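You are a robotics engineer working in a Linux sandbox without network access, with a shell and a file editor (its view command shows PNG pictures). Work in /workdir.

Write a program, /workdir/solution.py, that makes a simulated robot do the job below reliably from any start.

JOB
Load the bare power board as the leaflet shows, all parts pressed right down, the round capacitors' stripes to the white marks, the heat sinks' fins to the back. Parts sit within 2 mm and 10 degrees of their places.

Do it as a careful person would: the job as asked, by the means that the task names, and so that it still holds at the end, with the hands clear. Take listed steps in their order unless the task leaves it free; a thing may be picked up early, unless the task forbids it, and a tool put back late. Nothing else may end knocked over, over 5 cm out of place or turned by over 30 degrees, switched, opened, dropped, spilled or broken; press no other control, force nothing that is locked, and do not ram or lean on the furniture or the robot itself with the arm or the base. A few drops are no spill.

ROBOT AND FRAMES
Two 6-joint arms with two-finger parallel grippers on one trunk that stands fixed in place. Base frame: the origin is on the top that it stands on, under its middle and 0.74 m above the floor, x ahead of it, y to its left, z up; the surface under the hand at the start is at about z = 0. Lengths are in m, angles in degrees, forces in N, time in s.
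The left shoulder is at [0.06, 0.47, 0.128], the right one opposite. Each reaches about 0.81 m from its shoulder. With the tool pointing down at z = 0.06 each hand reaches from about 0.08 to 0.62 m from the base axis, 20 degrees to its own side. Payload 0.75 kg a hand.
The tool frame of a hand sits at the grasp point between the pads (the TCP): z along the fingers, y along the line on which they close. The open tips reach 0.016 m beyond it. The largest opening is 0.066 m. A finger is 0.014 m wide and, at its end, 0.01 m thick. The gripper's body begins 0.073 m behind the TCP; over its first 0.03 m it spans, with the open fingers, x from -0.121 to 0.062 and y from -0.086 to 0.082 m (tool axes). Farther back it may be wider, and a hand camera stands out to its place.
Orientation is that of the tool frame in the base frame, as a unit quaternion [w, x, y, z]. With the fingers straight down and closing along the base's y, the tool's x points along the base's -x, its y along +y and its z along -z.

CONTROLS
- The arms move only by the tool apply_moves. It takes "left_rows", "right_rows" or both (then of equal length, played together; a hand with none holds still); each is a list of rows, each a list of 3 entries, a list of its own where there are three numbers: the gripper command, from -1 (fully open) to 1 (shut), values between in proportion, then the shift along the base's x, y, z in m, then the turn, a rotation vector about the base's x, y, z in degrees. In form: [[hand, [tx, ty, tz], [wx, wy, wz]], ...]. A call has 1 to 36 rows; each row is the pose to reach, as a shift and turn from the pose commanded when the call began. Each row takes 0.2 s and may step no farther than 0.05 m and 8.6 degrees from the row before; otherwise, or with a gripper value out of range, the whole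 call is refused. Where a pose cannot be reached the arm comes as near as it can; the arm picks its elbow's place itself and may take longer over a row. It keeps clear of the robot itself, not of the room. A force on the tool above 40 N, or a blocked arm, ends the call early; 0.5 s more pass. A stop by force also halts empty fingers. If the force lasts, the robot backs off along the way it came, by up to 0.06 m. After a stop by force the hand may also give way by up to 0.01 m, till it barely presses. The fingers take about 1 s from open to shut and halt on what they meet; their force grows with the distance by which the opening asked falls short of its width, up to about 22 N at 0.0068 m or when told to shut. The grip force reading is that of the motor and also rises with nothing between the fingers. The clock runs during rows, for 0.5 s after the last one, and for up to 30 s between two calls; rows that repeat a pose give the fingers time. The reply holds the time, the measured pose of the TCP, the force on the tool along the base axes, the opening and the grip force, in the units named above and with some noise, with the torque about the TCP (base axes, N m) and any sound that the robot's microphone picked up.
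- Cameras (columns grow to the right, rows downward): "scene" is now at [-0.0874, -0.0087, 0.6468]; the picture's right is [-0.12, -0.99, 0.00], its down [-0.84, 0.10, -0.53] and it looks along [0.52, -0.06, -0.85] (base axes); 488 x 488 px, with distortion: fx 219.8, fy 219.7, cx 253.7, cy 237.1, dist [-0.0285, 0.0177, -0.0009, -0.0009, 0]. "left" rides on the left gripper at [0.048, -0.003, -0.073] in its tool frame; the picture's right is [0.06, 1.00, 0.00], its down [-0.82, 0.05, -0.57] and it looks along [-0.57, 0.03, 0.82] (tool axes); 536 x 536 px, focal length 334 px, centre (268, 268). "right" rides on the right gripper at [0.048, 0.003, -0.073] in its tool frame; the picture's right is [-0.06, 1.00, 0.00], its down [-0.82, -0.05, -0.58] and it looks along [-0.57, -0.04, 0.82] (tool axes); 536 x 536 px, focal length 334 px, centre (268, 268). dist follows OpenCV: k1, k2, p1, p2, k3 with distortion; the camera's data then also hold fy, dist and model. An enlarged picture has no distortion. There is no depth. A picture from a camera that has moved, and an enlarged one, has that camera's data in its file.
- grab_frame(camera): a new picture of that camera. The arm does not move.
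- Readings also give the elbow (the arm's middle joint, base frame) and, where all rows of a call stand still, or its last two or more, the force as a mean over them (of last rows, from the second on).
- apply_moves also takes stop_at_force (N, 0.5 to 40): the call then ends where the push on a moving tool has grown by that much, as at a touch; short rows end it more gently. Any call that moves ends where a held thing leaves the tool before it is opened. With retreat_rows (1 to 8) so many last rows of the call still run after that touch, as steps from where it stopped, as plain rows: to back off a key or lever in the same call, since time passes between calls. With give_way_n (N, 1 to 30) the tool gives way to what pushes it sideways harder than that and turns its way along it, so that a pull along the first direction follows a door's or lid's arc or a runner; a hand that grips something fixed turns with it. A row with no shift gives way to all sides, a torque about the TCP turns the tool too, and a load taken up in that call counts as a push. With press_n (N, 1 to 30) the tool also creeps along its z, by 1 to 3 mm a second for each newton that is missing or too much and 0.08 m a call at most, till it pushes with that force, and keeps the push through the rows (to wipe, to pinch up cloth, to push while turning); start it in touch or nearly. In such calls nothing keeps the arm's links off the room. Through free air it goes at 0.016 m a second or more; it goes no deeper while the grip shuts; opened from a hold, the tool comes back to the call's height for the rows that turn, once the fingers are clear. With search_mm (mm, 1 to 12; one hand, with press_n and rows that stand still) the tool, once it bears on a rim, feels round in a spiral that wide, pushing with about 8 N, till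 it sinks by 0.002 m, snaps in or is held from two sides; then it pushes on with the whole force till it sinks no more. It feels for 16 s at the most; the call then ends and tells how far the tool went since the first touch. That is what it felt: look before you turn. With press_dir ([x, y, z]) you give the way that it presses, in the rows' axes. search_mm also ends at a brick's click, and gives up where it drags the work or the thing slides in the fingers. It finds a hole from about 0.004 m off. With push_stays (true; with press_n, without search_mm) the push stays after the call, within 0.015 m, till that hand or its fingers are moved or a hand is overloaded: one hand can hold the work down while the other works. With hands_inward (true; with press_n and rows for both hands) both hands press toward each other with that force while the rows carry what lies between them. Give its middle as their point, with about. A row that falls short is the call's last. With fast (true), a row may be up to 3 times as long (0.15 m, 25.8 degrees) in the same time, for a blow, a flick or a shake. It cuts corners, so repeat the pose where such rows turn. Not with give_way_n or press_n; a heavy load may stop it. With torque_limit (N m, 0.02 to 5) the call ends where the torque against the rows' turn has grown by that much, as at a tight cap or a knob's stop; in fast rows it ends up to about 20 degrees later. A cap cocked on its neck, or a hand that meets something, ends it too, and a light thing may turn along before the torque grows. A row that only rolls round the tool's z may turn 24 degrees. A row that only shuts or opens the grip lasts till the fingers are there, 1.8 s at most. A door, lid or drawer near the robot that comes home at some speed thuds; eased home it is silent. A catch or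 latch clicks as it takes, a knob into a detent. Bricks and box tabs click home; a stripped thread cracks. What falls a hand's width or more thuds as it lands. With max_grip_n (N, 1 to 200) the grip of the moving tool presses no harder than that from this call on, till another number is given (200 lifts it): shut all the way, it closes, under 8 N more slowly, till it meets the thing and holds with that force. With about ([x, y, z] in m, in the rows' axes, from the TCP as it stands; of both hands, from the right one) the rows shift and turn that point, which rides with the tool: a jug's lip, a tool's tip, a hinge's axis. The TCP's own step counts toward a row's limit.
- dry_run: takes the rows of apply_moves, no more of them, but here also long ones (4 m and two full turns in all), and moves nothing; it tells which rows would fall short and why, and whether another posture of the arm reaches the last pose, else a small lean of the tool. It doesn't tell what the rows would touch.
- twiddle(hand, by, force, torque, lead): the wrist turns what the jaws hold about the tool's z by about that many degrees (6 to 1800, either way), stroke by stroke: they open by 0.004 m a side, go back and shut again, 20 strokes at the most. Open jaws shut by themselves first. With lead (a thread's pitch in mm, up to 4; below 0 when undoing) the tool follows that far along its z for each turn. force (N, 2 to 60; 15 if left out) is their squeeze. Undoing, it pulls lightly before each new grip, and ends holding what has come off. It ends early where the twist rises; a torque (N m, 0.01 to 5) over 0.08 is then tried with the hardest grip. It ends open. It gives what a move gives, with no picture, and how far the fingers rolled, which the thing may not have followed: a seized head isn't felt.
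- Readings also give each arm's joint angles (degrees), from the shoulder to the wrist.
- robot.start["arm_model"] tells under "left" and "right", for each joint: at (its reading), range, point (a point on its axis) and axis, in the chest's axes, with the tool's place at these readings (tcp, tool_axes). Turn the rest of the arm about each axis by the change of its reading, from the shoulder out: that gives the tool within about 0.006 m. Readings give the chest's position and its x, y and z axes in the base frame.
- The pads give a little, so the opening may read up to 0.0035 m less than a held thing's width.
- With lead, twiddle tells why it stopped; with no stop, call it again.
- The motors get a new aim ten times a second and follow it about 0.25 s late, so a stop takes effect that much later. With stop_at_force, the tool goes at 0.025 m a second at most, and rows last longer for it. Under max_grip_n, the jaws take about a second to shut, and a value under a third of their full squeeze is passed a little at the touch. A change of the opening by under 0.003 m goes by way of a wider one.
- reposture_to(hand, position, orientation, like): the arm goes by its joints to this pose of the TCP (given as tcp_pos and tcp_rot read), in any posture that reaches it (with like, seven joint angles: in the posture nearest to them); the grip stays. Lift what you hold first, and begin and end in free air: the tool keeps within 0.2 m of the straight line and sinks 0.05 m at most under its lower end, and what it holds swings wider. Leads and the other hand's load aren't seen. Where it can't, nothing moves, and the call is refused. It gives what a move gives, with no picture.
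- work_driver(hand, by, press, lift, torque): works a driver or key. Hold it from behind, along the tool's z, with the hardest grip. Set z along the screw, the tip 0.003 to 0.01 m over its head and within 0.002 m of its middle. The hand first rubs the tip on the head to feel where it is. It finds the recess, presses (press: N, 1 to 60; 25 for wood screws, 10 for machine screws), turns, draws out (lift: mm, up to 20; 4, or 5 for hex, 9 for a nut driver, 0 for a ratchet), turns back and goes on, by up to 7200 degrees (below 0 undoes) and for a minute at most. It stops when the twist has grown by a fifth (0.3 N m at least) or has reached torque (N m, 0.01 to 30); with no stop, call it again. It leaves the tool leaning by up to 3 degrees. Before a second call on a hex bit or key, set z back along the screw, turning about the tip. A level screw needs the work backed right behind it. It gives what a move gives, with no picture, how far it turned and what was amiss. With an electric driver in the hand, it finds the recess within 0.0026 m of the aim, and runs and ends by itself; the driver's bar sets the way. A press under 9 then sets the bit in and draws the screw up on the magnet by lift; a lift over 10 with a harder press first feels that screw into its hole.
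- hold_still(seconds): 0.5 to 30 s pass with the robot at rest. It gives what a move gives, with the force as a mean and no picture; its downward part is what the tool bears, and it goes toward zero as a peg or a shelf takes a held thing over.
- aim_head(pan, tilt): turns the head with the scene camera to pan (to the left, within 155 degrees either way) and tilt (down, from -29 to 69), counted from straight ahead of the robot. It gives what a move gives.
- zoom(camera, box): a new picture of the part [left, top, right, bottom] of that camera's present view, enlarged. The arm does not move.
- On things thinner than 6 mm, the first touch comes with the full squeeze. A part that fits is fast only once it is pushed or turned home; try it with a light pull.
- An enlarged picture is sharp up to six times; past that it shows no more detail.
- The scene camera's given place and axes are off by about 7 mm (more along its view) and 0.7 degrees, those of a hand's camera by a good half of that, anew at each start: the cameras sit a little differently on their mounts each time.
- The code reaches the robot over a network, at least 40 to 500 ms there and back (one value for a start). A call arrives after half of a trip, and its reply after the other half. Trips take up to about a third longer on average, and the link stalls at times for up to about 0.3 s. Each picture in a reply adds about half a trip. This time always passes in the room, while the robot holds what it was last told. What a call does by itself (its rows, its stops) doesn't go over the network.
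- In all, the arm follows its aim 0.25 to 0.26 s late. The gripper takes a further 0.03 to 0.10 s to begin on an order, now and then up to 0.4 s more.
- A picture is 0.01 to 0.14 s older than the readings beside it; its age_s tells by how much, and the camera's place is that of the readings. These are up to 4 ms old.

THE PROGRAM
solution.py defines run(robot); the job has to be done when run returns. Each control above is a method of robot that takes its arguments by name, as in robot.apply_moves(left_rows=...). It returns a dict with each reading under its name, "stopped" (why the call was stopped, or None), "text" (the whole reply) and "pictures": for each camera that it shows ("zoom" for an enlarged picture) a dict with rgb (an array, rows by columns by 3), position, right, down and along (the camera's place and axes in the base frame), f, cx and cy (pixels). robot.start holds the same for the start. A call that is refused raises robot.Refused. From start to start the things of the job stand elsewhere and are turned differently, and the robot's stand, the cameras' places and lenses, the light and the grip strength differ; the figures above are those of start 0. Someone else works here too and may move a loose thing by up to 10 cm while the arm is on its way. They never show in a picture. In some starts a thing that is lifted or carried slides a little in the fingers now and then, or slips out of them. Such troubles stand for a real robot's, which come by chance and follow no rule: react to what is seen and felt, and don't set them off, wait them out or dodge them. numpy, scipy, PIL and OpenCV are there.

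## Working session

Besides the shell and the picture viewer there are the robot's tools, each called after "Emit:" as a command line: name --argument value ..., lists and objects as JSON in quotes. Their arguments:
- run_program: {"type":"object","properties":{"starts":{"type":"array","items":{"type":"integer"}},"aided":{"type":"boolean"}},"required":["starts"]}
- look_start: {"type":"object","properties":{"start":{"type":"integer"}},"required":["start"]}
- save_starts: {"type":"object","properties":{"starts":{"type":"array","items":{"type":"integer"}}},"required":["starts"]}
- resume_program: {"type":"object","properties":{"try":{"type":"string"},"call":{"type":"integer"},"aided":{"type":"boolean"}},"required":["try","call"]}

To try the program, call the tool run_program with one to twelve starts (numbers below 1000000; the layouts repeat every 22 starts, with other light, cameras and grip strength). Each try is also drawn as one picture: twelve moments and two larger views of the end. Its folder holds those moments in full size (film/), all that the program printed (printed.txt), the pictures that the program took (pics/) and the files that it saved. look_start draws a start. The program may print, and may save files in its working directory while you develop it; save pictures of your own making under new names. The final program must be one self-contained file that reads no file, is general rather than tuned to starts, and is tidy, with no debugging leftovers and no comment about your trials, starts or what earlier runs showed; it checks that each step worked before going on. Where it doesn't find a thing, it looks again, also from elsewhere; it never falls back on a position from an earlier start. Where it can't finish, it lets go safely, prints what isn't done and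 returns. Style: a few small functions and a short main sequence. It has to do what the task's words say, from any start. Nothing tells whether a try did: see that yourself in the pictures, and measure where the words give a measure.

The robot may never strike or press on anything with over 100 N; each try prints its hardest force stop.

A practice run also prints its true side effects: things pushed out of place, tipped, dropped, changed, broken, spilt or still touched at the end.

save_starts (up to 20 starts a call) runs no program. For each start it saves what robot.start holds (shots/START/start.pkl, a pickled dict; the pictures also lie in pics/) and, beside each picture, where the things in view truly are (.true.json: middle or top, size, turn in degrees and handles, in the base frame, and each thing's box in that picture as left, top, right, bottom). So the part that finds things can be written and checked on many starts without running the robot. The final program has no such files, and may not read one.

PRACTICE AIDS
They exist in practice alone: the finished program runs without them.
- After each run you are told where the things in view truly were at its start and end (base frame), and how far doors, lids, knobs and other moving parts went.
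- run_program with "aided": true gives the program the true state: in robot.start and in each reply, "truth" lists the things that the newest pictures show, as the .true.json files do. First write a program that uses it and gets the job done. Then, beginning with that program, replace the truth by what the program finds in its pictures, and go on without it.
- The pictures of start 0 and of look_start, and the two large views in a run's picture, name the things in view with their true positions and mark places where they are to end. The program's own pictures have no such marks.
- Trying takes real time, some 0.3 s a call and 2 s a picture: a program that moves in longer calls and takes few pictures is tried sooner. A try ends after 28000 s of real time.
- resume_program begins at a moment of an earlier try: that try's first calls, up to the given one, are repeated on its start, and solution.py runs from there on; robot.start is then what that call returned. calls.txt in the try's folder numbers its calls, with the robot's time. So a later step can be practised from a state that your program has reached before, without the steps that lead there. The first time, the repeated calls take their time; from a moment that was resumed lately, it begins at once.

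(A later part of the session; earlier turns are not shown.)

```bash
cd /workdir; cat src/30_arm.py src/35_rig.py src/40_calibrate.py
```

```text
# ---------------------------------------------------------------- one arm

SHOULDERS = {"left": (60, 470, 128.35), "right": (60, -470, 128.35)}
UPPER_ARM, FOREARM, HAND = np.array([59.55, 0, 300]), 300.0, 200.0
LOWEST = np.array([-165, -95, 10, -165, 14, -165]) * DEG
HIGHEST = np.array([165, 66, 170, 165, 121, 165]) * DEG
GIVE = np.array([0.14, 0.13, 0.13, 1.0, 0.9, 1.0]) * DEG / 1000
FRICTION = np.array([0.08, 0.78, 0.38, 0.18, 0.18, 0.15]) * DEG
TIP, PAD, WIDEST = np.array([3.4, 0, 16]), np.array([3.4, 0, 12.5]), 66.0


def chain(q):
    """The poses of upper arm, forearm and tool, from the shoulder."""
    waist = spin(2, q[..., 0])
    upper = waist @ spin(1, q[..., 1])
    fore = waist @ spin(1, q[..., 1] + q[..., 2] - np.pi / 2)
    tool = fore @ spin(0, q[..., 3]) @ spin(1, q[..., 4]) @ spin(0, q[..., 5]) @ spin(1, np.pi / 2)
    elbow = upper @ UPPER_ARM
    return pose(upper), pose(fore, elbow), pose(tool, elbow + FOREARM * fore[..., 0] + HAND * tool[..., 2])


def angles_for(T):
    """Joint angles for tool poses given from the shoulder."""
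    wrist, upper = T[..., :3, 3] - HAND * T[..., :3, 2], norm(UPPER_ARM)
    reach, crook = norm(wrist, axis=-1), np.arctan2(UPPER_ARM[0], UPPER_ARM[2])
    waist = np.arctan2(wrist[..., 1], wrist[..., 0])
    raised = np.arccos(np.clip((upper ** 2 + reach ** 2 - FOREARM ** 2) / (2 * upper * reach), -1, 1))
    shoulder = np.arccos(wrist[..., 2] / reach) - raised - crook
    elbow = np.arccos(np.clip((reach ** 2 - upper ** 2 - FOREARM ** 2) / (2 * upper * FOREARM), -1, 1)) + crook
    fore = spin(2, waist) @ spin(1, shoulder + elbow - np.pi / 2)
    N = np.swapaxes(fore, -1, -2) @ T[..., :3, :3] @ spin(1, -np.pi / 2)
    return np.stack([waist, shoulder, elbow, np.arctan2(N[..., 1, 0], -N[..., 2, 0]),
                     np.arccos(np.clip(N[..., 0, 0], -1, 1)), np.arctan2(N[..., 0, 1], N[..., 0, 2])], -1)


def leeway(q):
    """How far joint angles are from their limits; the elbow keeps clear of the stretched arm."""
    return np.minimum(q - LOWEST - [0, 0, 22 * DEG, 0, 0, 0], HIGHEST - q).min(-1)


def give(q, push=np.zeros(3)):
    """How far the joints' aims must lead them to bear the arm's weight and a push of the tool (N)."""
    def energy(angles):
        _, fore, tool = chain(angles)
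        weights = 8.8 * fore[..., 2, 3] + 3.7 * apply(fore, FOREARM * X)[..., 2]
        return weights + 9.3 * apply(tool, (-15, 0, -125))[..., 2] + tool[..., :3, 3] @ push

    return GIVE * (energy(q[..., None, :] + 1e-5 * np.eye(6)) - energy(q[..., None, :])) / 1e-5


def finger_ring(side, width, depth):
    """The corners of a finger's cross-section at a distance from its tip."""
    inner, outer = width / 2 + 0.1 * depth, width / 2 + 1.7 + 0.48 * min(depth, 70)
    back, front = -5.4 - 0.356 * min(depth, 70), 5.4 + 0.287 * min(depth, 70)
    return TIP + [(x, side * y, -depth) for x, y in ((back, inner), (front, inner), (front, outer), (back, outer))]


@lru_cache(maxsize=None)
def fingers(width):
    return [Solid(np.concatenate([finger_ring(side, width, d) for d in (0, 70, 89)])) for side in (-1, 1)]


PALM = [box((-22, 22), (-86, 86), (-103, -73)), box((-40, 40), (-40, 40), (-225, -100)),
        box((20, 72), (-18, 18), (-110, -64)), box((-122, -20), (-32, 32), (-158, -86))]
PALM_POINTS = np.concatenate([
    list(product(*[np.linspace(a, b, int((b - a) / 55) + 2) for a, b in zip(s.corners.min(0), s.corners.max(0))]))
    for s in PALM])
LIMBS = [box((-40, 75), (-45, 45), (0, 330)), box((-35, 300), (-35, 35), (-35, 35))]
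LIMB_POINTS = [np.array(list(product((-40, 75), (-45, 45), np.linspace(130, 330, 5)))),
               np.array(list(product(np.linspace(-35, 300, 8), (-35, 35), (-35, 35))))]


@lru_cache(maxsize=None)
def hand_points(width):
    """Points on the outside of a hand with this opening, closest together at the finger tips."""
    rings = np.array([finger_ring(1, width, d) for d in (0, 3, 6, 10, 14, 19, 25, 33, 43, 56, 72)])
    finger = np.concatenate([rings.reshape(-1, 3), (rings[::2, 0] + rings[::2, 1]) / 2, (rings[:, 2] + rings[:, 3]) / 2])
    return np.concatenate([finger * (1, -1, 1), finger, PALM_POINTS])


def hand_solids(width):
    return fingers(width) + PALM


def camera_pose(picture):
    axes = Rotation.from_matrix(np.stack([picture[k] for k in ("right", "down", "along")], 1))
    return pose(axes.as_matrix(), 1000 * picture["position"])


class Arm:
    """What is known of an arm: its readings, its commanded pose, its errors and what it holds."""

    def __init__(self, name, start):
        self.name, self.shoulder = name, shift(SHOULDERS[name])
        self.read(start)
        picture = start["pictures"][name]
        self.focal, self.pixels = picture["f"], len(picture["rgb"])
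        self.given_mount = inv(self.nominal(self.q)) @ camera_pose(picture)
        self.set_errors(np.zeros(18))
        self.guess_aim()
        self.opening, self.load = WIDEST, None

    def read(self, reply):
        angles = np.delete(reply[f"{self.name}_joint angles"], 2) * DEG
        T = self.nominal(angles * (-1, 1, 1, -1, 1, -1) if self.name == "left" else angles)
        T[:3, 3] = 1000 * np.array(reply[f"{self.name}_tcp_pos"])
        self.q = self.nominal_angles(T)
        self.width = 1000 * reply[f"{self.name}_gripper_width"]
        self.force = np.array(reply[f"{self.name}_contact_force"])

    def set_errors(self, errors):
        """Six joint offsets, then small moves of the camera's mount and of the arm's foot."""
        self.errors, self.offsets = errors, errors[:6]
        self.mount = self.given_mount @ nudge(errors[6:12])
        self.foot = self.shoulder @ nudge(errors[12:])

    def nominal(self, q):
        return self.shoulder @ chain(q)[2]

    def nominal_angles(self, T):
        return angles_for(inv(self.shoulder) @ T)

    def tool(self, q=None):
        """Where the tool truly is at these joint readings."""
        return self.foot @ chain((self.q if q is None else q) + self.offsets)[2]

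    def solve(self, T):
        return angles_for(inv(self.foot) @ T) - self.offsets

    @property
    def gap(self):
        return round(self.width if self.load else self.opening)

    def points(self, q):
        """Points on the outside of the arm and its load."""
        upper, fore, tool = (self.foot @ T for T in chain(q + self.offsets))
        load = [apply(tool @ self.load.pose, self.load.shape.hull.corners)] if self.load else []
        return np.concatenate([apply(upper, LIMB_POINTS[0]), apply(fore, LIMB_POINTS[1]),
                               apply(tool, hand_points(self.gap)), *load], -2)

    def solids(self, q=None, with_load=True):
        upper, fore, tool = (self.foot @ T for T in chain((self.q if q is None else q) + self.offsets))
        load = [self.load.shape.hull.at(tool @ self.load.pose)] if self.load and with_load else []
        return [LIMBS[0].at(upper), LIMBS[1].at(fore), *[s.at(tool) for s in hand_solids(self.gap)], *load]

    def aims_along(self, path, push=np.zeros(3)):
        """Joint aims that lead the joints along a path, against weight and friction."""
        lags, lag = [], np.zeros(6)
        for step in np.diff(path, axis=0, prepend=[self.q]):
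            lag = np.where(abs(step) > 0.03 * DEG, np.sign(step) * FRICTION, lag)
            lags.append(lag)
        return path + give(path, push) + lags

    def guess_aim(self):
        """For when the robot has set the commanded pose itself."""
        self.aim, self.checks = self.nominal(self.q + give(self.q)), np.zeros(6)

    def check_aim(self, start, goal):
        """Betters the guess of the commanded pose from where a free move has ended."""
        moved = abs(goal - start) > 1.5 * DEG
        self.checks = np.minimum(self.checks + moved, 6)
        self.aim = self.nominal(self.nominal_angles(self.aim) + moved * (self.q - goal) / np.maximum(self.checks, 1))
# ---------------------------------------------------------------- moving and looking

def octagon(middle, radius, height):
    corners = spin(2, (np.arange(8) + 0.5) * np.pi / 4)[:, :, 0] * radius / np.cos(np.pi / 8)
    return Solid(np.r_[corners, corners + height * Z] + (*middle[:2], 0))


FIXTURES = [box((-2000, 2000), (-2000, 2000), (-500, 0)), octagon((0, 0), 60, 70),
            box((-120, 30), (-30, 30), (0, 900)),
            *[octagon(foot, *size) for foot in SHOULDERS.values() for size in ((102, 20), (60, 165))]]
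DOWNWARD, NEVER = spin(1, np.pi), 1e6


def spaced(arm, waypoints):
    """Joint angles along waypoints in equal steps of about one row each."""
    corners = np.array([arm.q, *waypoints])
    fine = np.concatenate([np.linspace(a, b, 25) for a, b in zip(corners, corners[1:])])
    T = arm.nominal(fine)
    steps = np.maximum(norm(np.diff(T[:, :3, 3], axis=0), axis=1) / 40, norm(rotvec(T[1:] @ inv(T[:-1])), axis=1) / (7 * DEG))
    return fine, np.r_[0, np.cumsum(np.maximum(steps, abs(np.diff(fine, axis=0)).max(1) / (12 * DEG)))]


def eased(count):
    """Shares of a way at each row, starting and ending gently."""
    speeds = np.minimum(1, np.minimum(np.arange(1, count + 1), np.arange(count, 0, -1)) / 2.5)
    return np.cumsum(speeds) / speeds.sum()


class Rig:
    """The robot's two arms and cameras."""

    def __init__(self, robot):
        self.robot = robot
        self.arms = [Arm(name, robot.start) for name in SHOULDERS]
        self.heard = ""

    def other(self, arm):
        return self.arms[arm is self.arms[0]]

    def send(self, poses, **options):
        """One call that plays commanded poses; tells why it was stopped, if it was."""
        rows = {f"{arm.name}_rows": [[1 - 2 * arm.opening / WIDEST, ((T[:3, 3] - arm.aim[:3, 3]) / 1000).tolist(),
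                                      (rotvec(T @ inv(arm.aim)) / DEG).tolist()] for T in Ts]
                for arm, Ts in poses.items()}
        reply = self.robot.apply_moves(**rows, **options)
        self.heard += reply["text"]
        for arm in self.arms:
            arm.read(reply)
        for arm, Ts in poses.items():
            arm.aim = Ts[-1]
            if reply["stopped"] or "press_n" in options:
                arm.guess_aim()
        return reply["stopped"]

    def play(self, poses, **options):
        """Plays commanded poses, with more rows put in where a step is too long."""
        tracks = [np.array([arm.aim, *Ts]) for arm, Ts in poses.items()]
        rows = []
        for a, b in zip(np.stack(tracks, 1), np.stack(tracks, 1)[1:]):
            spins, shifts = rotvec(b @ inv(a)), (b - a)[:, :3, 3]
            count = int(max(norm(spins, axis=1).max() / (8.5 * DEG), norm(shifts, axis=1).max() / 49)) + 1
            rows += [pose(Rotation.from_rotvec(spins * t).as_matrix() @ a[:, :3, :3], a[:, :3, 3] + shifts * t)
                     for t in np.arange(1, count + 1) / count]
        for chunk in np.array_split(np.array(rows), (len(rows) + 35) // 36):
            stopped = self.send(dict(zip(poses, np.swapaxes(chunk, 0, 1))), **options)
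            if stopped:
                raise Trouble(f"a move was stopped ({stopped})")

    def follow(self, routes, slow=1.0):
        """Leads arms through their joint waypoints together."""
        ways = {arm: spaced(arm, waypoints) for arm, waypoints in routes.items()}
        shares = eased(int(slow * max(length[-1] for _, length in ways.values()) + 2.5))
        poses, starts = {}, {arm: arm.q for arm in routes}
        for arm, (fine, length) in ways.items():
            path = np.stack([np.interp(shares * length[-1], length, column) for column in fine.T], 1)
            poses[arm] = arm.nominal(arm.aims_along(path))
        self.play(poses)
        for arm, waypoints in routes.items():
            if norm(arm.tool()[:3, 3] - arm.tool(waypoints[-1])[:3, 3]) > 25:
                raise Trouble(f"the {arm.name} arm did not arrive")
            arm.check_aim(([starts[arm]] + waypoints)[-2], waypoints[-1])

    def step(self, arm, T, push=np.zeros(3), pace=12.0):
        """A short straight move of the tool; joints that are nearly there are left alone."""
        here = arm.tool()
        spin_by, shift_by = rotvec(T @ inv(here)), (T - here)[:3, 3]
        count = int(max(norm(shift_by) / pace, norm(spin_by) / (4 * DEG))) + 1
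        path = arm.solve(np.array([shift(shift_by * t) @ turn(spin_by * t, here[:3, 3]) @ here for t in eased(count)]))
        if leeway(path).min() < -8 * DEG:
            raise Trouble(f"a step is out of the {arm.name} arm's reach")
        path = np.where(abs(path - arm.q).max(0) > 0.08 * DEG, path, arm.q)
        self.play({arm: arm.nominal(arm.aims_along(path, push))})

    def settle(self, arm, T, within=1.0, tries=4):
        """Steps until the finger tips are within a distance (one, or one for each axis) of their place."""
        for _ in range(tries):
            if norm((apply(arm.tool(), TIP) - apply(T, TIP)) / within) < 1:
                break
            self.step(arm, T)

    def grip(self, arm, opening, rows=1):
        """Sets the opening, with the arm aimed where it is so that it does not creep on."""
        arm.opening = float(np.clip(opening, 0, WIDEST))
        self.play({arm: [arm.nominal(arm.q + give(arm.q))] * rows})

    def look(self, arm, at=None, span=70.0):
        """A picture of the arm's camera; about a point, it is enlarged to show a span of mm."""
        if at is None:
            picture = self.robot.grab_frame(camera=arm.name)["pictures"][arm.name]
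            given = camera_pose(picture)
        else:
            size, local = arm.pixels, apply(inv(arm.tool() @ arm.mount), at)
            half = np.clip(arm.focal * span / local[2], size / 6, size - 2) / 2
            centre = np.clip(arm.focal * local[:2] / local[2] + size / 2, half, size - half)
            picture = self.robot.zoom(camera=arm.name, box=np.r_[centre - half, centre + half].tolist())
            picture = picture["pictures"]["zoom"]
            given = camera_pose(picture)
        arm.q = arm.nominal_angles(given @ inv(arm.given_mount))
        screens = [s.at(arm.tool()) for s in fingers(round(arm.width))] + self.other(arm).solids(with_load=False)
        return View(picture["rgb"], picture["f"], (picture["cx"] - 0.5, picture["cy"] - 0.5),
                    arm.tool() @ arm.mount, screens)


def free_along(arm, waypoints, solids, margin):
    """Whether the way keeps its margin, or as much of it as its two ends have."""
    fine, length = spaced(arm, waypoints)
    at = np.linspace(0, length[-1], int(length[-1] * 2.5) + 3)
    path = np.stack([np.interp(at, length, column) for column in fine.T], 1)
    room = clearance(arm.points(path), solids, margin + 1).min(1)
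    needed = np.minimum(margin, np.minimum(room[0] + 4 * at, room[-1] + 4 * at[::-1]) - 1)
    return (room >= needed).all()


def route(arm, goal, solids, margin=18):
    """Joint waypoints to a goal, by way of raised or drawn-in poses if the direct way is not free."""
    def detours(q):
        T = arm.tool(q)
        back = -T[:3, 2]
        moves = [60 * Z, 50 * back, 130 * Z, 60 * back + 80 * Z, 200 * Z]
        options = [arm.solve(shift(move) @ T) for move in moves]
        options += [q + np.array([0, -a, b, 0, 0, 0]) * DEG for a, b in ((12, 0), (25, 5), (40, 30))]
        return [[]] + [[v] for v in options if leeway(v) > -5 * DEG and abs(v - q).max() < 60 * DEG]

    middle = [[], [np.r_[(arm.q[0] + goal[0]) / 2, -25 * DEG, 90 * DEG, (arm.q[3:] + goal[3:]) / 2]]]
    ways = [a + m + b + [goal] for m in middle for a in detours(arm.q) for b in detours(goal)]
    ways.sort(key=lambda way: norm(np.diff([arm.q, *way], axis=0) * (3, 3, 2, 1, 1, 1), axis=1).sum())
    for way in ways:
        if free_along(arm, way, solids, margin):
            return way
    return None


def effort(arm, q):
    """About how many seconds the way to these joint angles takes."""
    return norm((q - arm.q) * (2.2, 2.2, 1.5, 1.3, 1.3, 1.3), axis=-1)


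def strain(q):
    """The cost of a posture near the joints' limits or with the forearm rolled far."""
    room = leeway(q)
    return np.where(room > 0, 2 * np.exp(-abs(room) / (5 * DEG)) + 0.3 * q[..., 3] ** 2 + 0.05 * q[..., 5] ** 2, NEVER)


def viewpoints(arm, target, distances, sights, solids, margin=15):
    """Free joint angles from which the camera sees a target above its fingers, and their lines of sight."""
    cameras = np.array([pose(facing(sight), target - distance * sight) for distance in distances for sight in sights])
    rolls = pose(spin(2, np.arange(12) * np.pi / 6) @ spin(0, -8 * DEG))
    cameras = (cameras[:, None] @ rolls).reshape(-1, 4, 4)
    q = arm.solve(cameras @ inv(arm.mount))
    good = np.flatnonzero(leeway(q) > 0)
    good = good[clearance(arm.points(q[good]), solids, margin + 1).min(1, initial=99) > margin]
    return q[good], unit(target - cameras[good, :3, 3])


def downward_sights(steepest, count=200):
    return np.array([-Z] + [s for s in directions(count) if -s[2] > np.cos(steepest * DEG)])


def travel(rig, goals, solids):
    """Brings arms to joint angles by free ways: together if they stay apart, else one after the other."""
    ways = {arm: route(arm, q, solids + rig.other(arm).solids()) for arm, q in goals.items()}
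    if None not in ways.values() and (len(ways) == 1 or stay_apart(ways)):
        return rig.follow(ways)
    for arm in sorted(goals, key=lambda arm: ways[arm] is None):
        way = route(arm, goals[arm], solids + rig.other(arm).solids())
        if way is None:
            raise Unreachable(f"no free way for the {arm.name} arm")
        rig.follow({arm: way})


def stay_apart(ways):
    paths = []
    for arm, waypoints in ways.items():
        fine, length = spaced(arm, waypoints)
        paths.append(fine[np.searchsorted(length, np.linspace(0, length[-1], 20)).clip(0, len(fine) - 1)])
    first, second = ways
    return all(clearance(first.points(a), second.solids(b)).min() > 15 for a, b in zip(*paths))


def resting(arm):
    side = np.sign(arm.shoulder[1, 3])
    return arm.solve(pose(spin(2, -side * 20 * DEG) @ DOWNWARD, (290, side * 420, 210)))


def park(rig, arm, solids):
    if effort(arm, resting(arm)) > 0.3:
        travel(rig, {arm: resting(arm)}, solids)


def bring(rig, arm, q, solids):
    """Brings an arm to joint angles; the other one withdraws if it is near the way there."""
    other, goals = rig.other(arm), {arm: q}
    if clearance(arm.points(np.linspace(arm.q, q, 6)), other.solids(), 60).min() < 50:
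        goals[other] = resting(other)
    travel(rig, goals, solids)


def visit(rig, arm, target, distances, sights, solids):
    """Brings a camera to the handiest of the given viewpoints."""
    options, _ = viewpoints(arm, target, distances, sights, solids)
    if not len(options):
        raise Unreachable("no viewpoint is in reach")
    arm.opening = WIDEST
    bring(rig, arm, options[(effort(arm, options) + strain(options)).argmin()], solids)
# ---------------------------------------------------------------- calibrating on the board's print

ERROR_SPREAD = np.r_[np.array([0.7, 0.7, 0.7, 3, 3, 3, 0.4, 0.4, 0.4]) * DEG, 4, 4, 4,
                     np.array([0.3, 0.3, 0.05]) * DEG, 5, 5, 4]
Sighting = namedtuple("Sighting", "arm q points rays")


def board_pose(x, y, heading):
    return pose(spin(2, heading), (x, y, BOARD_TOP))


def heading_of(T):
    return np.arctan2(T[1, 0], T[0, 0])


def sighting(arm, view, fit):
    points, _, merit = edge_merit(PRINT, fit.pose, view, 0.8)
    points = points[merit > 0.5]
    points = points[::len(points) // 16 + 1]
    return Sighting(arm, arm.q, points, unit(apply(inv(view.camera) @ fit.pose, points)))


def fit_errors(arms, sightings, board):
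    """Sets the arms' errors to agree with the sightings; gives the board's pose and each one's misfit."""
    def misfits(x):
        for arm, errors in zip(arms, x[3:].reshape(2, -1)):
            arm.set_errors(errors * ERROR_SPREAD)
        T = board_pose(x[0], x[1], x[2] / 100)
        return [(unit(apply(inv(s.arm.tool(s.q) @ s.arm.mount) @ T, s.points)) - s.rays) / 0.003 for s in sightings]

    start = np.r_[board[:2, 3], 100 * heading_of(board), *[arm.errors / ERROR_SPREAD for arm in arms]]
    x = least_squares(lambda x: np.r_[np.concatenate(misfits(x)).ravel(), x[3:]], start, method="lm").x
    return board_pose(x[0], x[1], x[2] / 100), [norm(m, axis=1).mean() for m in misfits(x)]


def varied(candidates, taken, count, start):
    """Joint angles that differ most from each other, in a short order."""
    weights, chosen = np.array([2, 2, 2, 1.3, 1.6, 0.6]), []
    for _ in range(count):
        chosen.append(candidates[cdist(candidates * weights, (taken + chosen) * weights).min(1).argmax()])
    tours = np.array([[start, *order] for order in permutations(chosen)])
    return list(tours[norm(np.diff(tours, axis=1), axis=2).sum(1).argmin(), 1:])


def find_board(rig, solids):
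    """The board's rough pose, from overhead views of one hand or else the other."""
    for arm, y in zip(rig.arms * 2, (60, -60, 220, -220)):
        park(rig, rig.other(arm), solids)
        visit(rig, arm, np.array([340, y, 0]), (340, 300), downward_sights(20), solids)
        fit = search_print(rig.look(arm), np.array([340, y]), 220, np.arange(90) * 4 * DEG)
        if fit.score > 150 and fit.share > 0.5:
            return board_pose(*fit.pose[:2, 3], heading_of(fit.pose))
    raise Trouble("the board was not found")


def calibrate(rig):
    """Learns both arms' errors from varied views of the board; gives the board's pose."""
    solids = FIXTURES + [LOW_THINGS.at(shift(25 * Z)), *[LEAFLET.at(shift((290, y, 40))) for y in (-230, 230)]]
    board, sightings = find_board(rig, solids), []
    for arm in rig.arms:
        other = rig.other(arm)
        park(rig, other, solids)
        around = solids + other.solids()
        spots = [apply(board, (x, 0, 0)) for x in (-50, 50)]
        options = np.concatenate([viewpoints(arm, spot, (170, 240), downward_sights(42), around, 25)[0] for spot in spots])
        options = options[(abs(options[:, 3]) < 75 * DEG) & (abs(options[:, 5]) < 110 * DEG)]
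        for q in varied(options, [options.mean(0)], 7, arm.q):
            travel(rig, {arm: q}, solids)
            view = rig.look(arm)
            fit = search_print(view, board[:2, 3], 44, heading_of(board) + np.arange(-9, 10, 3) * DEG)
            if fit.score > 150 and fit.share > 0.55:
                sightings.append(sighting(arm, view, fit))
                board, misfits = fit_errors(rig.arms, sightings, board)
    note("calibrated", np.array(misfits), board, *[a.errors / ERROR_SPREAD for a in rig.arms])
    if min(sum(s.arm is arm for s in sightings) for arm in rig.arms) < 5 or max(misfits) > 2.5:
        raise Trouble("the views of the board disagree")
    return board
```

```bash
cd /workdir; cat src/42_bench.py src/45_survey.py src/50_plan.py
```

```text
# ---------------------------------------------------------------- where everything is

MAT_TOP, FOAM_TOP = 7.0, 15.0
MAT = box((-160, 160), (-450, 450), (-9, MAT_TOP))
FOAMS = [box((-125, 125), (y - 120, y + 120), (0, FOAM_TOP)) for y in (-300, 300)]
LEAFLET = Solid(np.array([(x, y, z) for y in (-212, 212) for x, z in ((176, 0), (312, 268), (330, 0))], float))
LOW_THINGS = box((60, 900), (-900, 900), (0, 50))


class Part:
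    """A part with its pose: in the room, or in the tool's frame while it is held."""

    def __init__(self, name, T):
        self.name, self.shape, self.pose = name, SHAPES[name], T

    @property
    def middle(self):
        return apply(self.pose, self.shape.middle)

    @property
    def solid(self):
        return self.shape.hull.at(self.pose)


def hovering(part, solids):
    """How far a part seems to float over the solids; pins that stick in the foam do not count."""
    gaps = clearance(apply(part.pose, part.shape.corners), solids)
    stuck = part.pose[2, 2] > 0.99 and gaps.min() < -2.5
    return gaps[part.shape.corners[:, 2] >= (0 if stuck else -PIN)].min()


class Bench:
    """The board, the furniture round it, the loose parts that are known and the slots that are filled."""

    def __init__(self, board):
        self.board, self.loose, self.filled, self.mistakes = board, [], [], []
        self.furnish(board[:2, 3], 16)

    def furnish(self, middle, leaflet_shift):
        self.mat = shift((*middle, 0))
        self.foams = [foam.at(self.mat) for foam in FOAMS]
        self.leaflet = LEAFLET.at(self.mat @ shift(leaflet_shift * Y))

    def seat(self, slot):
        return self.board @ shift(slot[1:])

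    @property
    def furniture(self):
        return FIXTURES + self.foams + [MAT.at(self.mat), self.leaflet] + [s.at(self.board) for s in HOLDER]

    @property
    def seated(self):
        return [Part(slot.name, self.seat(slot)) for slot in self.filled]

    def solids(self, *without):
        parts = [part for part in self.loose if part not in without] + self.seated
        return self.furniture + [s.at(self.board) for s in CLIPS] + [part.solid for part in parts]

    @property
    def no_go(self):
        """What the arms keep clear of on their ways, unknown low things included."""
        return self.solids() + [LOW_THINGS]
# ---------------------------------------------------------------- finding the loose parts

GROUND = 12.0
MAP_STEP, MAP_HALF = 1.5, 180


def standing_out(flat):
    """How much each pixel differs from what runs on for longer than any part in some direction."""
    log = (np.log(cv2.medianBlur(flat, 3) + np.float32(25)) * 100 - 320).clip(0, 255).astype(np.uint8)
    opened, closed = np.zeros_like(log), np.full_like(log, 255)
    for angle in np.arange(16) * np.pi / 16:
        end = np.round(25 * spin(2, angle)[:2, 0]).astype(int)
        line = cv2.line(np.zeros((51, 51), np.uint8), tuple(25 - end), tuple(25 + end), 1)
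        opened = np.maximum(opened, cv2.morphologyEx(log, cv2.MORPH_OPEN, line))
        closed = np.minimum(closed, cv2.morphologyEx(log, cv2.MORPH_CLOSE, line))
    return np.maximum(log - opened.astype(np.float32), closed - log.astype(np.float32)).max(-1) / 100


def grid(centre, step, half, height):
    ticks = np.arange(-half, half + 1) * step
    return np.stack([*np.meshgrid(ticks + centre[0], ticks + centre[1]), np.full((len(ticks),) * 2, height)], -1)


def spots_in(view, centre):
    """Places about a centre where something small stands out, the clearest first."""
    marks = standing_out(view.flattened(view.rgb, shift((*centre[:2], GROUND)), MAP_STEP, MAP_HALF))
    marks = cv2.GaussianBlur(soft((marks - 0.2) / 0.08), (0, 0), 4)
    peaks = (marks == cv2.dilate(marks, np.ones((13, 13)))) & (marks > 0.2)
    return grid(centre, MAP_STEP, MAP_HALF, GROUND)[peaks][np.argsort(-marks[peaks])]


def nearest_arm(rig, point):
    return min(rig.arms, key=lambda arm: norm(point - arm.shoulder[:3, 3]))


def measure_furniture(rig, bench):
    """Finds the mat by its two pink foams, and the leaflet by the pictures in its bottom row."""
    centre, match = bench.board[:3, 3], 0
    for side in (-1, 1):
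        target = centre + side * 300 * Y
        arm = nearest_arm(rig, target)
        visit(rig, arm, target, (330, 290), downward_sights(25), bench.no_go)
        view, points = rig.look(arm), grid(target, 1, 220, FOAM_TOP)
        pink = likeness(sample(view.hsv, view.project(points)), "foam") - 0.4
        shown = np.array([view.shows(row) for row in points])
        match = match + cv2.blur(pink * shown, (250, 240))[130:-130, 130:-130]
    middle = centre[:2] + cv2.minMaxLoc(match)[3] - 90
    arm = nearest_arm(rig, centre - 60 * Y)
    sights = [s for s in downward_sights(50) if s[0] > 0.4]
    visit(rig, arm, np.r_[middle + (190, -40), 40], (300, 260), sights, bench.no_go)
    view = rig.look(arm)
    points = np.array([(178 + 0.45 * up, y, 0.89 * up) for y in range(-240, 140) for up in range(25, 70, 5)]) + (*middle, 0)
    saturation = sample(view.hsv, view.project(points))[:, 1]
    shown = view.shows(points)
    profile = ((saturation - saturation[shown].mean()) * shown).reshape(380, -1).sum(1)
    pictures = np.repeat((-1.5, 0, 1, 0, -1.5, 0, 1), (31, 7, 94, 7, 54, 9, 95))
    bench.furnish(middle, np.correlate(profile, pictures).argmax() - 35)
    note("furniture", middle, np.correlate(profile, pictures).argmax() - 35)


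def identify(view, spot, names):
    """The likeliest of the named parts at a spot, with its fit; those of a colour seen there are tried first."""
    hsv = view.flattened(view.hsv, pose(facing(unit(spot - view.eye)), spot), 1, 22)
    tints = {name: min([likeness(hsv, c).sum() for c in SHAPES[name].colours if c in HUES], default=15) for name in names}
    best = None, Fit(0, 0, None)
    for name in sorted(names, key=lambda name: -tints[name]):
        if 15 <= tints[name] < 1300 and (best[1].score < 45 or best[1].share < 0.7 or tints[name] > 15):
            best = max(best, (name, locate(SHAPES[name], [view], spot, 14)), key=lambda pair: pair[1].score)
    return best


def in_full_view(view, points, margin):
    """Whether a view shows the points with their surroundings, and from near enough."""
    around = [view.shows(points + margin * move) for move in (0 * Z, X, -X, Y, -Y)]
    return np.all(around, 0) & (norm(points - view.eye, axis=1) < 430)


def on_ground(bench, view, spot):
    """Where the line of sight through a spot meets what a part could lie on."""
    raised = view.on_level(view.project(spot), BOARD_TOP + 7)
    return raised if (abs(apply(inv(bench.board), raised)[:2]) < (140, 100)).all() else spot


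def settled(bench, part, view):
    """The part, slid along the line of sight until it rests on the furniture."""
    sight = unit(part.middle - view.eye)
    for _ in range(3):
        part.pose = shift(sight * np.clip(hovering(part, bench.furniture), -6, 6)) @ part.pose
    return part


def sightings_in(rig, bench, arm, view, centre, tried, board_too):
    """Fits of parts at those spots of a view that have not been looked into yet."""
    names = {slot.name for slot in SLOTS if slot not in bench.filled}
    for spot in spots_in(view, centre):
        spot = on_ground(bench, view, spot)
        known = [part.solid for part in bench.loose + bench.seated] + [s.at(bench.board) for s in CLIPS]
        if (spot[2] < 20 or board_too) and all(norm(spot - other) > 14 for other in tried) \
                and in_full_view(view, spot[None], 20)[0] and not blocked(spot[None] - 4 * Z, view.eye, known, -3)[0]:
            tried.append(spot)
            zoom = rig.look(arm, spot, 90)
            name, fit = identify(zoom, spot, names)
            if name:
                note("spot", Part(name, fit.pose), fit, [zoom])
                yield settled(bench, Part(name, fit.pose), zoom), fit


def search(rig, bench, wanted, near, board_too):
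    """Looks over the bench, outward from a place, until parts of all wanted names are known."""
    def lacking():
        return Counter(wanted) - Counter(part.name for part in bench.loose)

    def accept(part):
        if all(norm(part.middle - other.middle) > 9 for other in bench.loose) \
                and sum(norm(part.middle - place) < 15 for place in bench.mistakes) < 2:
            bench.loose.append(part)

    unseen = grid((330, bench.mat[1, 3]), 35, 20, GROUND).reshape(-1, 3)
    unseen = unseen[(abs(unseen[:, 0] - 310) < 310) & (clearance(unseen + 20 * Z, bench.furniture[:-3]) > 5)]
    unseen[clearance(unseen, bench.furniture[-3:]) < 0, 2] = BOARD_TOP + 12
    unseen, tried, doubtful = unseen[(unseen[:, 2] < 20) | board_too], [], []
    while lacking() and len(unseen):
        unseen = unseen[np.argsort(norm(unseen - near, axis=1))]
        centre = unseen[norm(unseen - unseen[0], axis=1) < 130].mean(0)
        arm = nearest_arm(rig, centre)
        try:
            visit(rig, arm, centre, (310, 250), downward_sights(35), bench.no_go)
        except Unreachable:
            unseen = unseen[norm(unseen - unseen[0], axis=1) > 60]
            continue
        view = rig.look(arm)
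        view.screens += [bench.leaflet, *FIXTURES[1:]]
        for part, fit in sightings_in(rig, bench, arm, view, centre, tried, board_too):
            if convincing(fit, part.name):
                accept(part)
            else:
                doubtful.append((fit.score, part))
            if not lacking():
                return
        unseen = unseen[~in_full_view(view, unseen, 36) & (norm(unseen - unseen[0], axis=1) > 40)]
    for _, part in sorted(doubtful, key=lambda pair: -pair[0]):
        if part.name in lacking():
            accept(part)
# ---------------------------------------------------------------- choosing how to hold a part

HANDOVER_COST, STANDOFF = 3.0, 55.0


class Holds:
    """Tool poses in a part's frame, with the width held, the opening that clears the part, and a cost."""

    def __init__(self, poses, widths, spans, costs):
        self.poses, self.widths, self.spans, self.costs = poses, widths, spans, costs

    def __getitem__(self, which):
        return Holds(*[column[which] for column in vars(self).values()])

    def __len__(self):
        return len(self.costs)

    def __or__(self, other):
        return Holds(*map(np.concatenate, zip(vars(self).values(), vars(other).values())))

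    def dearer(self, costs):
        """The same holds with costs added, the cheapest first and the impossible ones left out."""
        costs = self.costs + costs
        return Holds(self.poses, self.widths, self.spans, costs)[np.argsort(costs)[:np.sum(costs < NEVER)]]


def thickness_map(shape, frame):
    """Cells of the frame's x-z plane that the part covers, and its least and greatest y at each."""
    ticks = np.arange(-int(shape.radius), shape.radius)
    cells = np.array(list(product(ticks, [0], ticks)))
    low, high = np.full(len(cells), 99.0), np.full(len(cells), -99.0)
    for colour in {piece.colour for piece in shape.pieces if not piece.mark} - {"pin"}:
        planes = Solid(np.concatenate([p.corners for p in shape.pieces if p.colour == colour])).planes @ frame
        limits = -(cells @ planes[:, :3].T + planes[:, 3]) / (planes[:, 1] + 1e-9)
        a, b = limits[:, planes[:, 1] < -1e-9].max(1), limits[:, planes[:, 1] > -1e-9].min(1)
        low, high = np.where(a < b, np.minimum(low, a), low), np.where(a < b, np.maximum(high, b), high)
    return cells[low < high], low[low < high], high[low < high]


def round_axis(shape):
    """The axis about which a part's body is round, if there is one."""
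    return {SHAPES["fuse"]: 0, **{SHAPES[name]: 2 for name in CANS}}.get(shape)


@lru_cache(maxsize=2)
def all_holds(shape):
    """Every pinch in which the finger tips lie well on two opposite sides of a part."""
    axis, found = round_axis(shape), []
    for closing in spin(2, np.arange(4) * np.pi / 2) if axis is None else spin(axis, np.arange(12) * np.pi / 6):
        frame = pose(closing, shape.middle)
        cells, low, high = thickness_map(shape, frame)
        for R in spin(1, np.arange(24) * 15 * DEG):
            x, _, z = (cells @ R).T
            tips = np.array(list(product(np.arange(-16, 17, 4), z.min() + np.array([4, 5.5, 7.5, 10, 13, 16, 20]))))
            side, depth = x - tips[:, :1], tips[:, 1:] - z
            under = (depth > -1) & (abs(side) < 6.5 + 0.33 * depth)
            top = np.where(under, high - 0.1 * depth.clip(0), -99).max(1, keepdims=True)
            bottom = np.where(under, low + 0.1 * depth.clip(0), 99).min(1, keepdims=True)
            touching = (high > top - 0.7) & (low < bottom + 0.7)
            cover = (touching * np.exp(-(side / 6) ** 4 - ((depth - 3.5) / 4) ** 4)).sum(1) / 79
            for (a, b), y1, y0, share in zip(tips, top[:, 0], bottom[:, 0], cover):
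                if share > 0.33:
                    y = (y0 + y1) / 2
                    found.append((frame @ pose(R) @ shift((a, y, b) - TIP), y1 - y0,
                                  2 * max(high.max() - y, y - low.min()), 4 * (1 - share) + np.hypot(a, b - 3.5) / 12))
    return Holds(*map(np.array, zip(*found))).dearer(0)


def hand_outline(holds, slack):
    """Points round each hold's hand in its tool frame, from shut to opened by a slack on each side."""
    shut = hand_points(0)
    side, outer = np.sign(hand_points(2) - shut), abs(shut[:, 1]) > 0.1 * (TIP[2] - shut[:, 2]) + 0.1
    spread = np.where(outer, holds.spans[:, None] / 2 + slack, holds.widths[:, None] / 2)
    return (shut + side * spread[..., None]).astype(np.float32)


def hand_distance(points, holds, slack):
    """The least distance of each set of points, given in the tool's frame, from that hold's hand."""
    folded = points.copy()
    beyond = abs(points[..., 1]) - holds.widths[:, None] / 2
    folded[..., 1] = beyond - beyond.clip(0, (holds.spans - holds.widths)[:, None] / 2 + slack)
    return np.minimum(clearance(folded, fingers(0)[1:], 6), clearance(points, PALM, 24) / 4).min(1)


def tightness(room, least):
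    return np.where(room > least, 3 * np.exp((least - np.maximum(room, least)) / 1.3), NEVER)


def placing_costs(arm, holds, T, solids, slack, retreat):
    """The cost of each hold on a part that stands at T, for reach, lean and room round the hand."""
    tools = T @ holds.poses
    lean = np.arccos(np.clip(-tools[:, 2, 2], -1, 1))
    costs = np.where(lean < 50 * DEG, (lean / (30 * DEG)) ** 2, NEVER)
    k = np.flatnonzero(costs < NEVER)
    q = [arm.solve(U) for U in (tools[k], shift(retreat * Z) @ tools[k], tools[k] @ shift(-retreat * Z))]
    costs[k] += np.max([strain(angles) for angles in q], 0)
    k = np.flatnonzero(costs < NEVER)
    points = apply(tools[k], hand_outline(holds[k], slack))
    room = clearance(points, solids, 12)
    room[:, -len(PALM_POINTS):] = room[:, -len(PALM_POINTS):] / 2 - 2
    costs[k] += tightness(room.min(1, initial=12), 0)
    return costs


def seating_costs(bench, arm, holds, slot):
    """For each of the part's ways round and each hold, the cost of seating the part with it."""
    off_axis = norm(apply(holds.poses, PAD)[:, :2] - SHAPES[slot.name].middle[:2], axis=1)
    lean = 1 - abs(holds.poses[:, 2, 2]) if slot.name != "fuse" else 0
    return np.array([placing_costs(arm, holds, bench.seat(slot) @ twin, bench.solids(), 2, 40)
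                     for twin in twins(SHAPES[slot.name])]) + (off_axis / 5) ** 2 + 8 * lean


def picking_costs(bench, arm, holds, part):
    """For each hold the cost of picking the part up with it, and the slack that the fingers get."""
    solids, slacks = bench.solids(part), np.array([5, 3.5, 2])
    T = shift(-np.clip(hovering(part, solids), -2.5, 2.5) * Z) @ part.pose
    costs = np.array([placing_costs(arm, holds, T, solids, slack, STANDOFF) + 2 / (slack - 1) for slack in slacks])
    return costs.min(0), slacks[costs.argmin(0)]


def passable(holds, partners, enough):
    """The holds that can pass a part to or from one of the partners, with the whole cost."""
    best = np.full(len(holds), NEVER)
    facing_each = holds.poses[:, :3, 2] @ partners.poses[:, :3, 2].T
    first, second = np.nonzero(facing_each < 0.55)
    costs = HANDOVER_COST + partners.costs[second] + 1.5 * (facing_each[first, second] + 0.1) ** 2
    order = np.argsort(holds.costs[first] + costs)[:90000]
    for k in np.array_split(order, len(order) // 1500 + 1):
        k = k[costs[k] < best[first[k]] - 0.3]
        a, b = holds[first[k]], partners[second[k]]
        between = (inv(a.poses) @ b.poses).astype(np.float32)
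        room = hand_distance(apply(between, hand_outline(b, 3)), a, 3)
        free = room > 0.8
        back = apply(inv(between[free]).astype(np.float32), hand_outline(a[free], 3))
        room[free] = np.minimum(room[free], hand_distance(back, b[free], 3))
        np.minimum.at(best, first[k], costs[k] + tightness(room, 0.8))
        if np.sum(best < NEVER) >= enough and len(k) and (holds.costs + best).min() < (a.costs + costs[k]).max() + 0.5:
            break
    return holds.dearer(best)


class Ways:
    """The holds from which each arm can get a part into its slot, at once or through the other hand."""

    def __init__(self, rig, bench, slot):
        self.rig, self.bench, self.slot = rig, bench, slot
        self.holds = all_holds(SHAPES[slot.name])
        self.seating = {arm: self.direct(arm, self.holds) for arm in rig.arms}

    def direct(self, arm, holds):
        return holds.dearer(seating_costs(self.bench, arm, holds, self.slot).min(0))

    @lru_cache(maxsize=2)
    def between(self, arm):
        return passable(self.holds[:2500], self.seating[self.rig.other(arm)][:200], 200)

    def onward(self, arm, holds, limit=NEVER):
        """The holds with the cost of all that is still to come; ways dearer than a limit are not sought."""
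        other, ways = self.rig.other(arm), self.direct(arm, holds)
        for count, seating in ((1, self.seating[other]), (2, self.seating[arm])):
            if len(seating) and len(holds):
                least = holds.costs[0] + seating.costs[0] + count * HANDOVER_COST + (count - 1) * self.holds.costs[0]
                if least + 1 < ways.costs.min(initial=limit):
                    ways = ways | passable(holds[:600], seating[:400] if count == 1 else self.between(other), 1)
        return ways.dearer(0)


def levelling(part):
    """For a round part, the turn about its axis after which some of its holds close level."""
    axis, up = round_axis(part.shape), part.pose[2, :3]
    if axis is None:
        return np.eye(4)
    return turn(np.arctan2(up[(axis + 2) % 3], up[(axis + 1) % 3]) * np.eye(3)[axis], part.shape.middle)


def plan_pick(rig, bench, part, ways=None):
    """The best arm and hold for picking a part up, with a view to seating it if ways are given."""
    holds, best = all_holds(part.shape)[:], (NEVER, None, None)
    holds.poses = levelling(part) @ holds.poses
    for arm in sorted(rig.arms, key=lambda arm: norm(part.middle - arm.shoulder[:3, 3])):
        picks = holds.dearer(picking_costs(bench, arm, holds, part)[0])
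        picks = ways.onward(arm, picks, best[0]) if ways else picks
        if len(picks) and picks.costs[0] < best[0]:
            best = picks.costs[0], arm, picks[:1]
    return best


def present_hold(arm):
    tool, body = inv(arm.load.pose), apply(arm.load.pose, arm.load.shape.corners)
    span = 2 * abs(body[:, 1]).max()
    return Holds(tool[None], np.array([min(arm.width + 2, span)]), np.array([span]), np.zeros(1))


def plan_meeting(rig, bench, giver, hold):
    """Joint angles at which the giver offers its load so that the other hand can take it with a hold."""
    taker, solids = rig.other(giver), bench.no_go
    turns = np.array([facing(z) @ spin(2, roll) for z in directions(260) if z[2] < 0.3 for roll in np.arange(18) * np.pi / 9])
    places = np.array(list(product((260, 340), np.arange(-240, 241, 80), (125, 165, 215, 275))), float)
    over_foam = clearance(places * (1, 1, 0), bench.foams) < -14
    taking, found = giver.load.pose @ hold.poses[0], []
    for place, soft_landing in zip(places, over_foam):
        tools = pose(turns, place) @ shift(-TIP)
        a, b = giver.solve(tools), taker.solve(tools @ taking)
        costs = strain(a) + strain(b) + place[2] / 120 - 0.7 * soft_landing + effort(giver, a) / 15
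        found += [(costs[k], tools[k]) for k in np.argsort(costs)[:12] if costs[k] < NEVER]
    for _, T in sorted(found, key=lambda pair: pair[0]):
        back = np.array([np.eye(4), shift(-STANDOFF * Z)])
        a, b = giver.solve(T @ back), taker.solve(T @ taking @ back)
        if min(leeway(a).min(), leeway(b).min()) > 0 and clearance(taker.points(b), solids).min() > 15 \
                and clearance(giver.points(a), solids + taker.solids(b[0])[:2]).min() > 15:
            return a[0], b[1]
    return None


def plan_handover(rig, bench, giver, ways):
    """The other hand's hold and the arms' meeting, or None if the giver had better seat its load itself."""
    held, taker = present_hold(giver), rig.other(giver)
    own = ways.direct(giver, held).costs.min(initial=NEVER)
    if own < HANDOVER_COST + 2:
        return None
    holds = passable(ways.seating[taker], held, 20)
    if holds.costs.min(initial=NEVER) > 2 * HANDOVER_COST + 3:
        holds = (holds | passable(ways.between(taker), held, 20)).dearer(0)
    for k in np.flatnonzero(holds.costs < own)[:8]:
        meeting = plan_meeting(rig, bench, giver, holds[[k]])
        if meeting:
            return holds[[k]], meeting
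    if own >= NEVER:
        raise Unreachable(f"the {giver.load.name} cannot be passed on")
    return None
```

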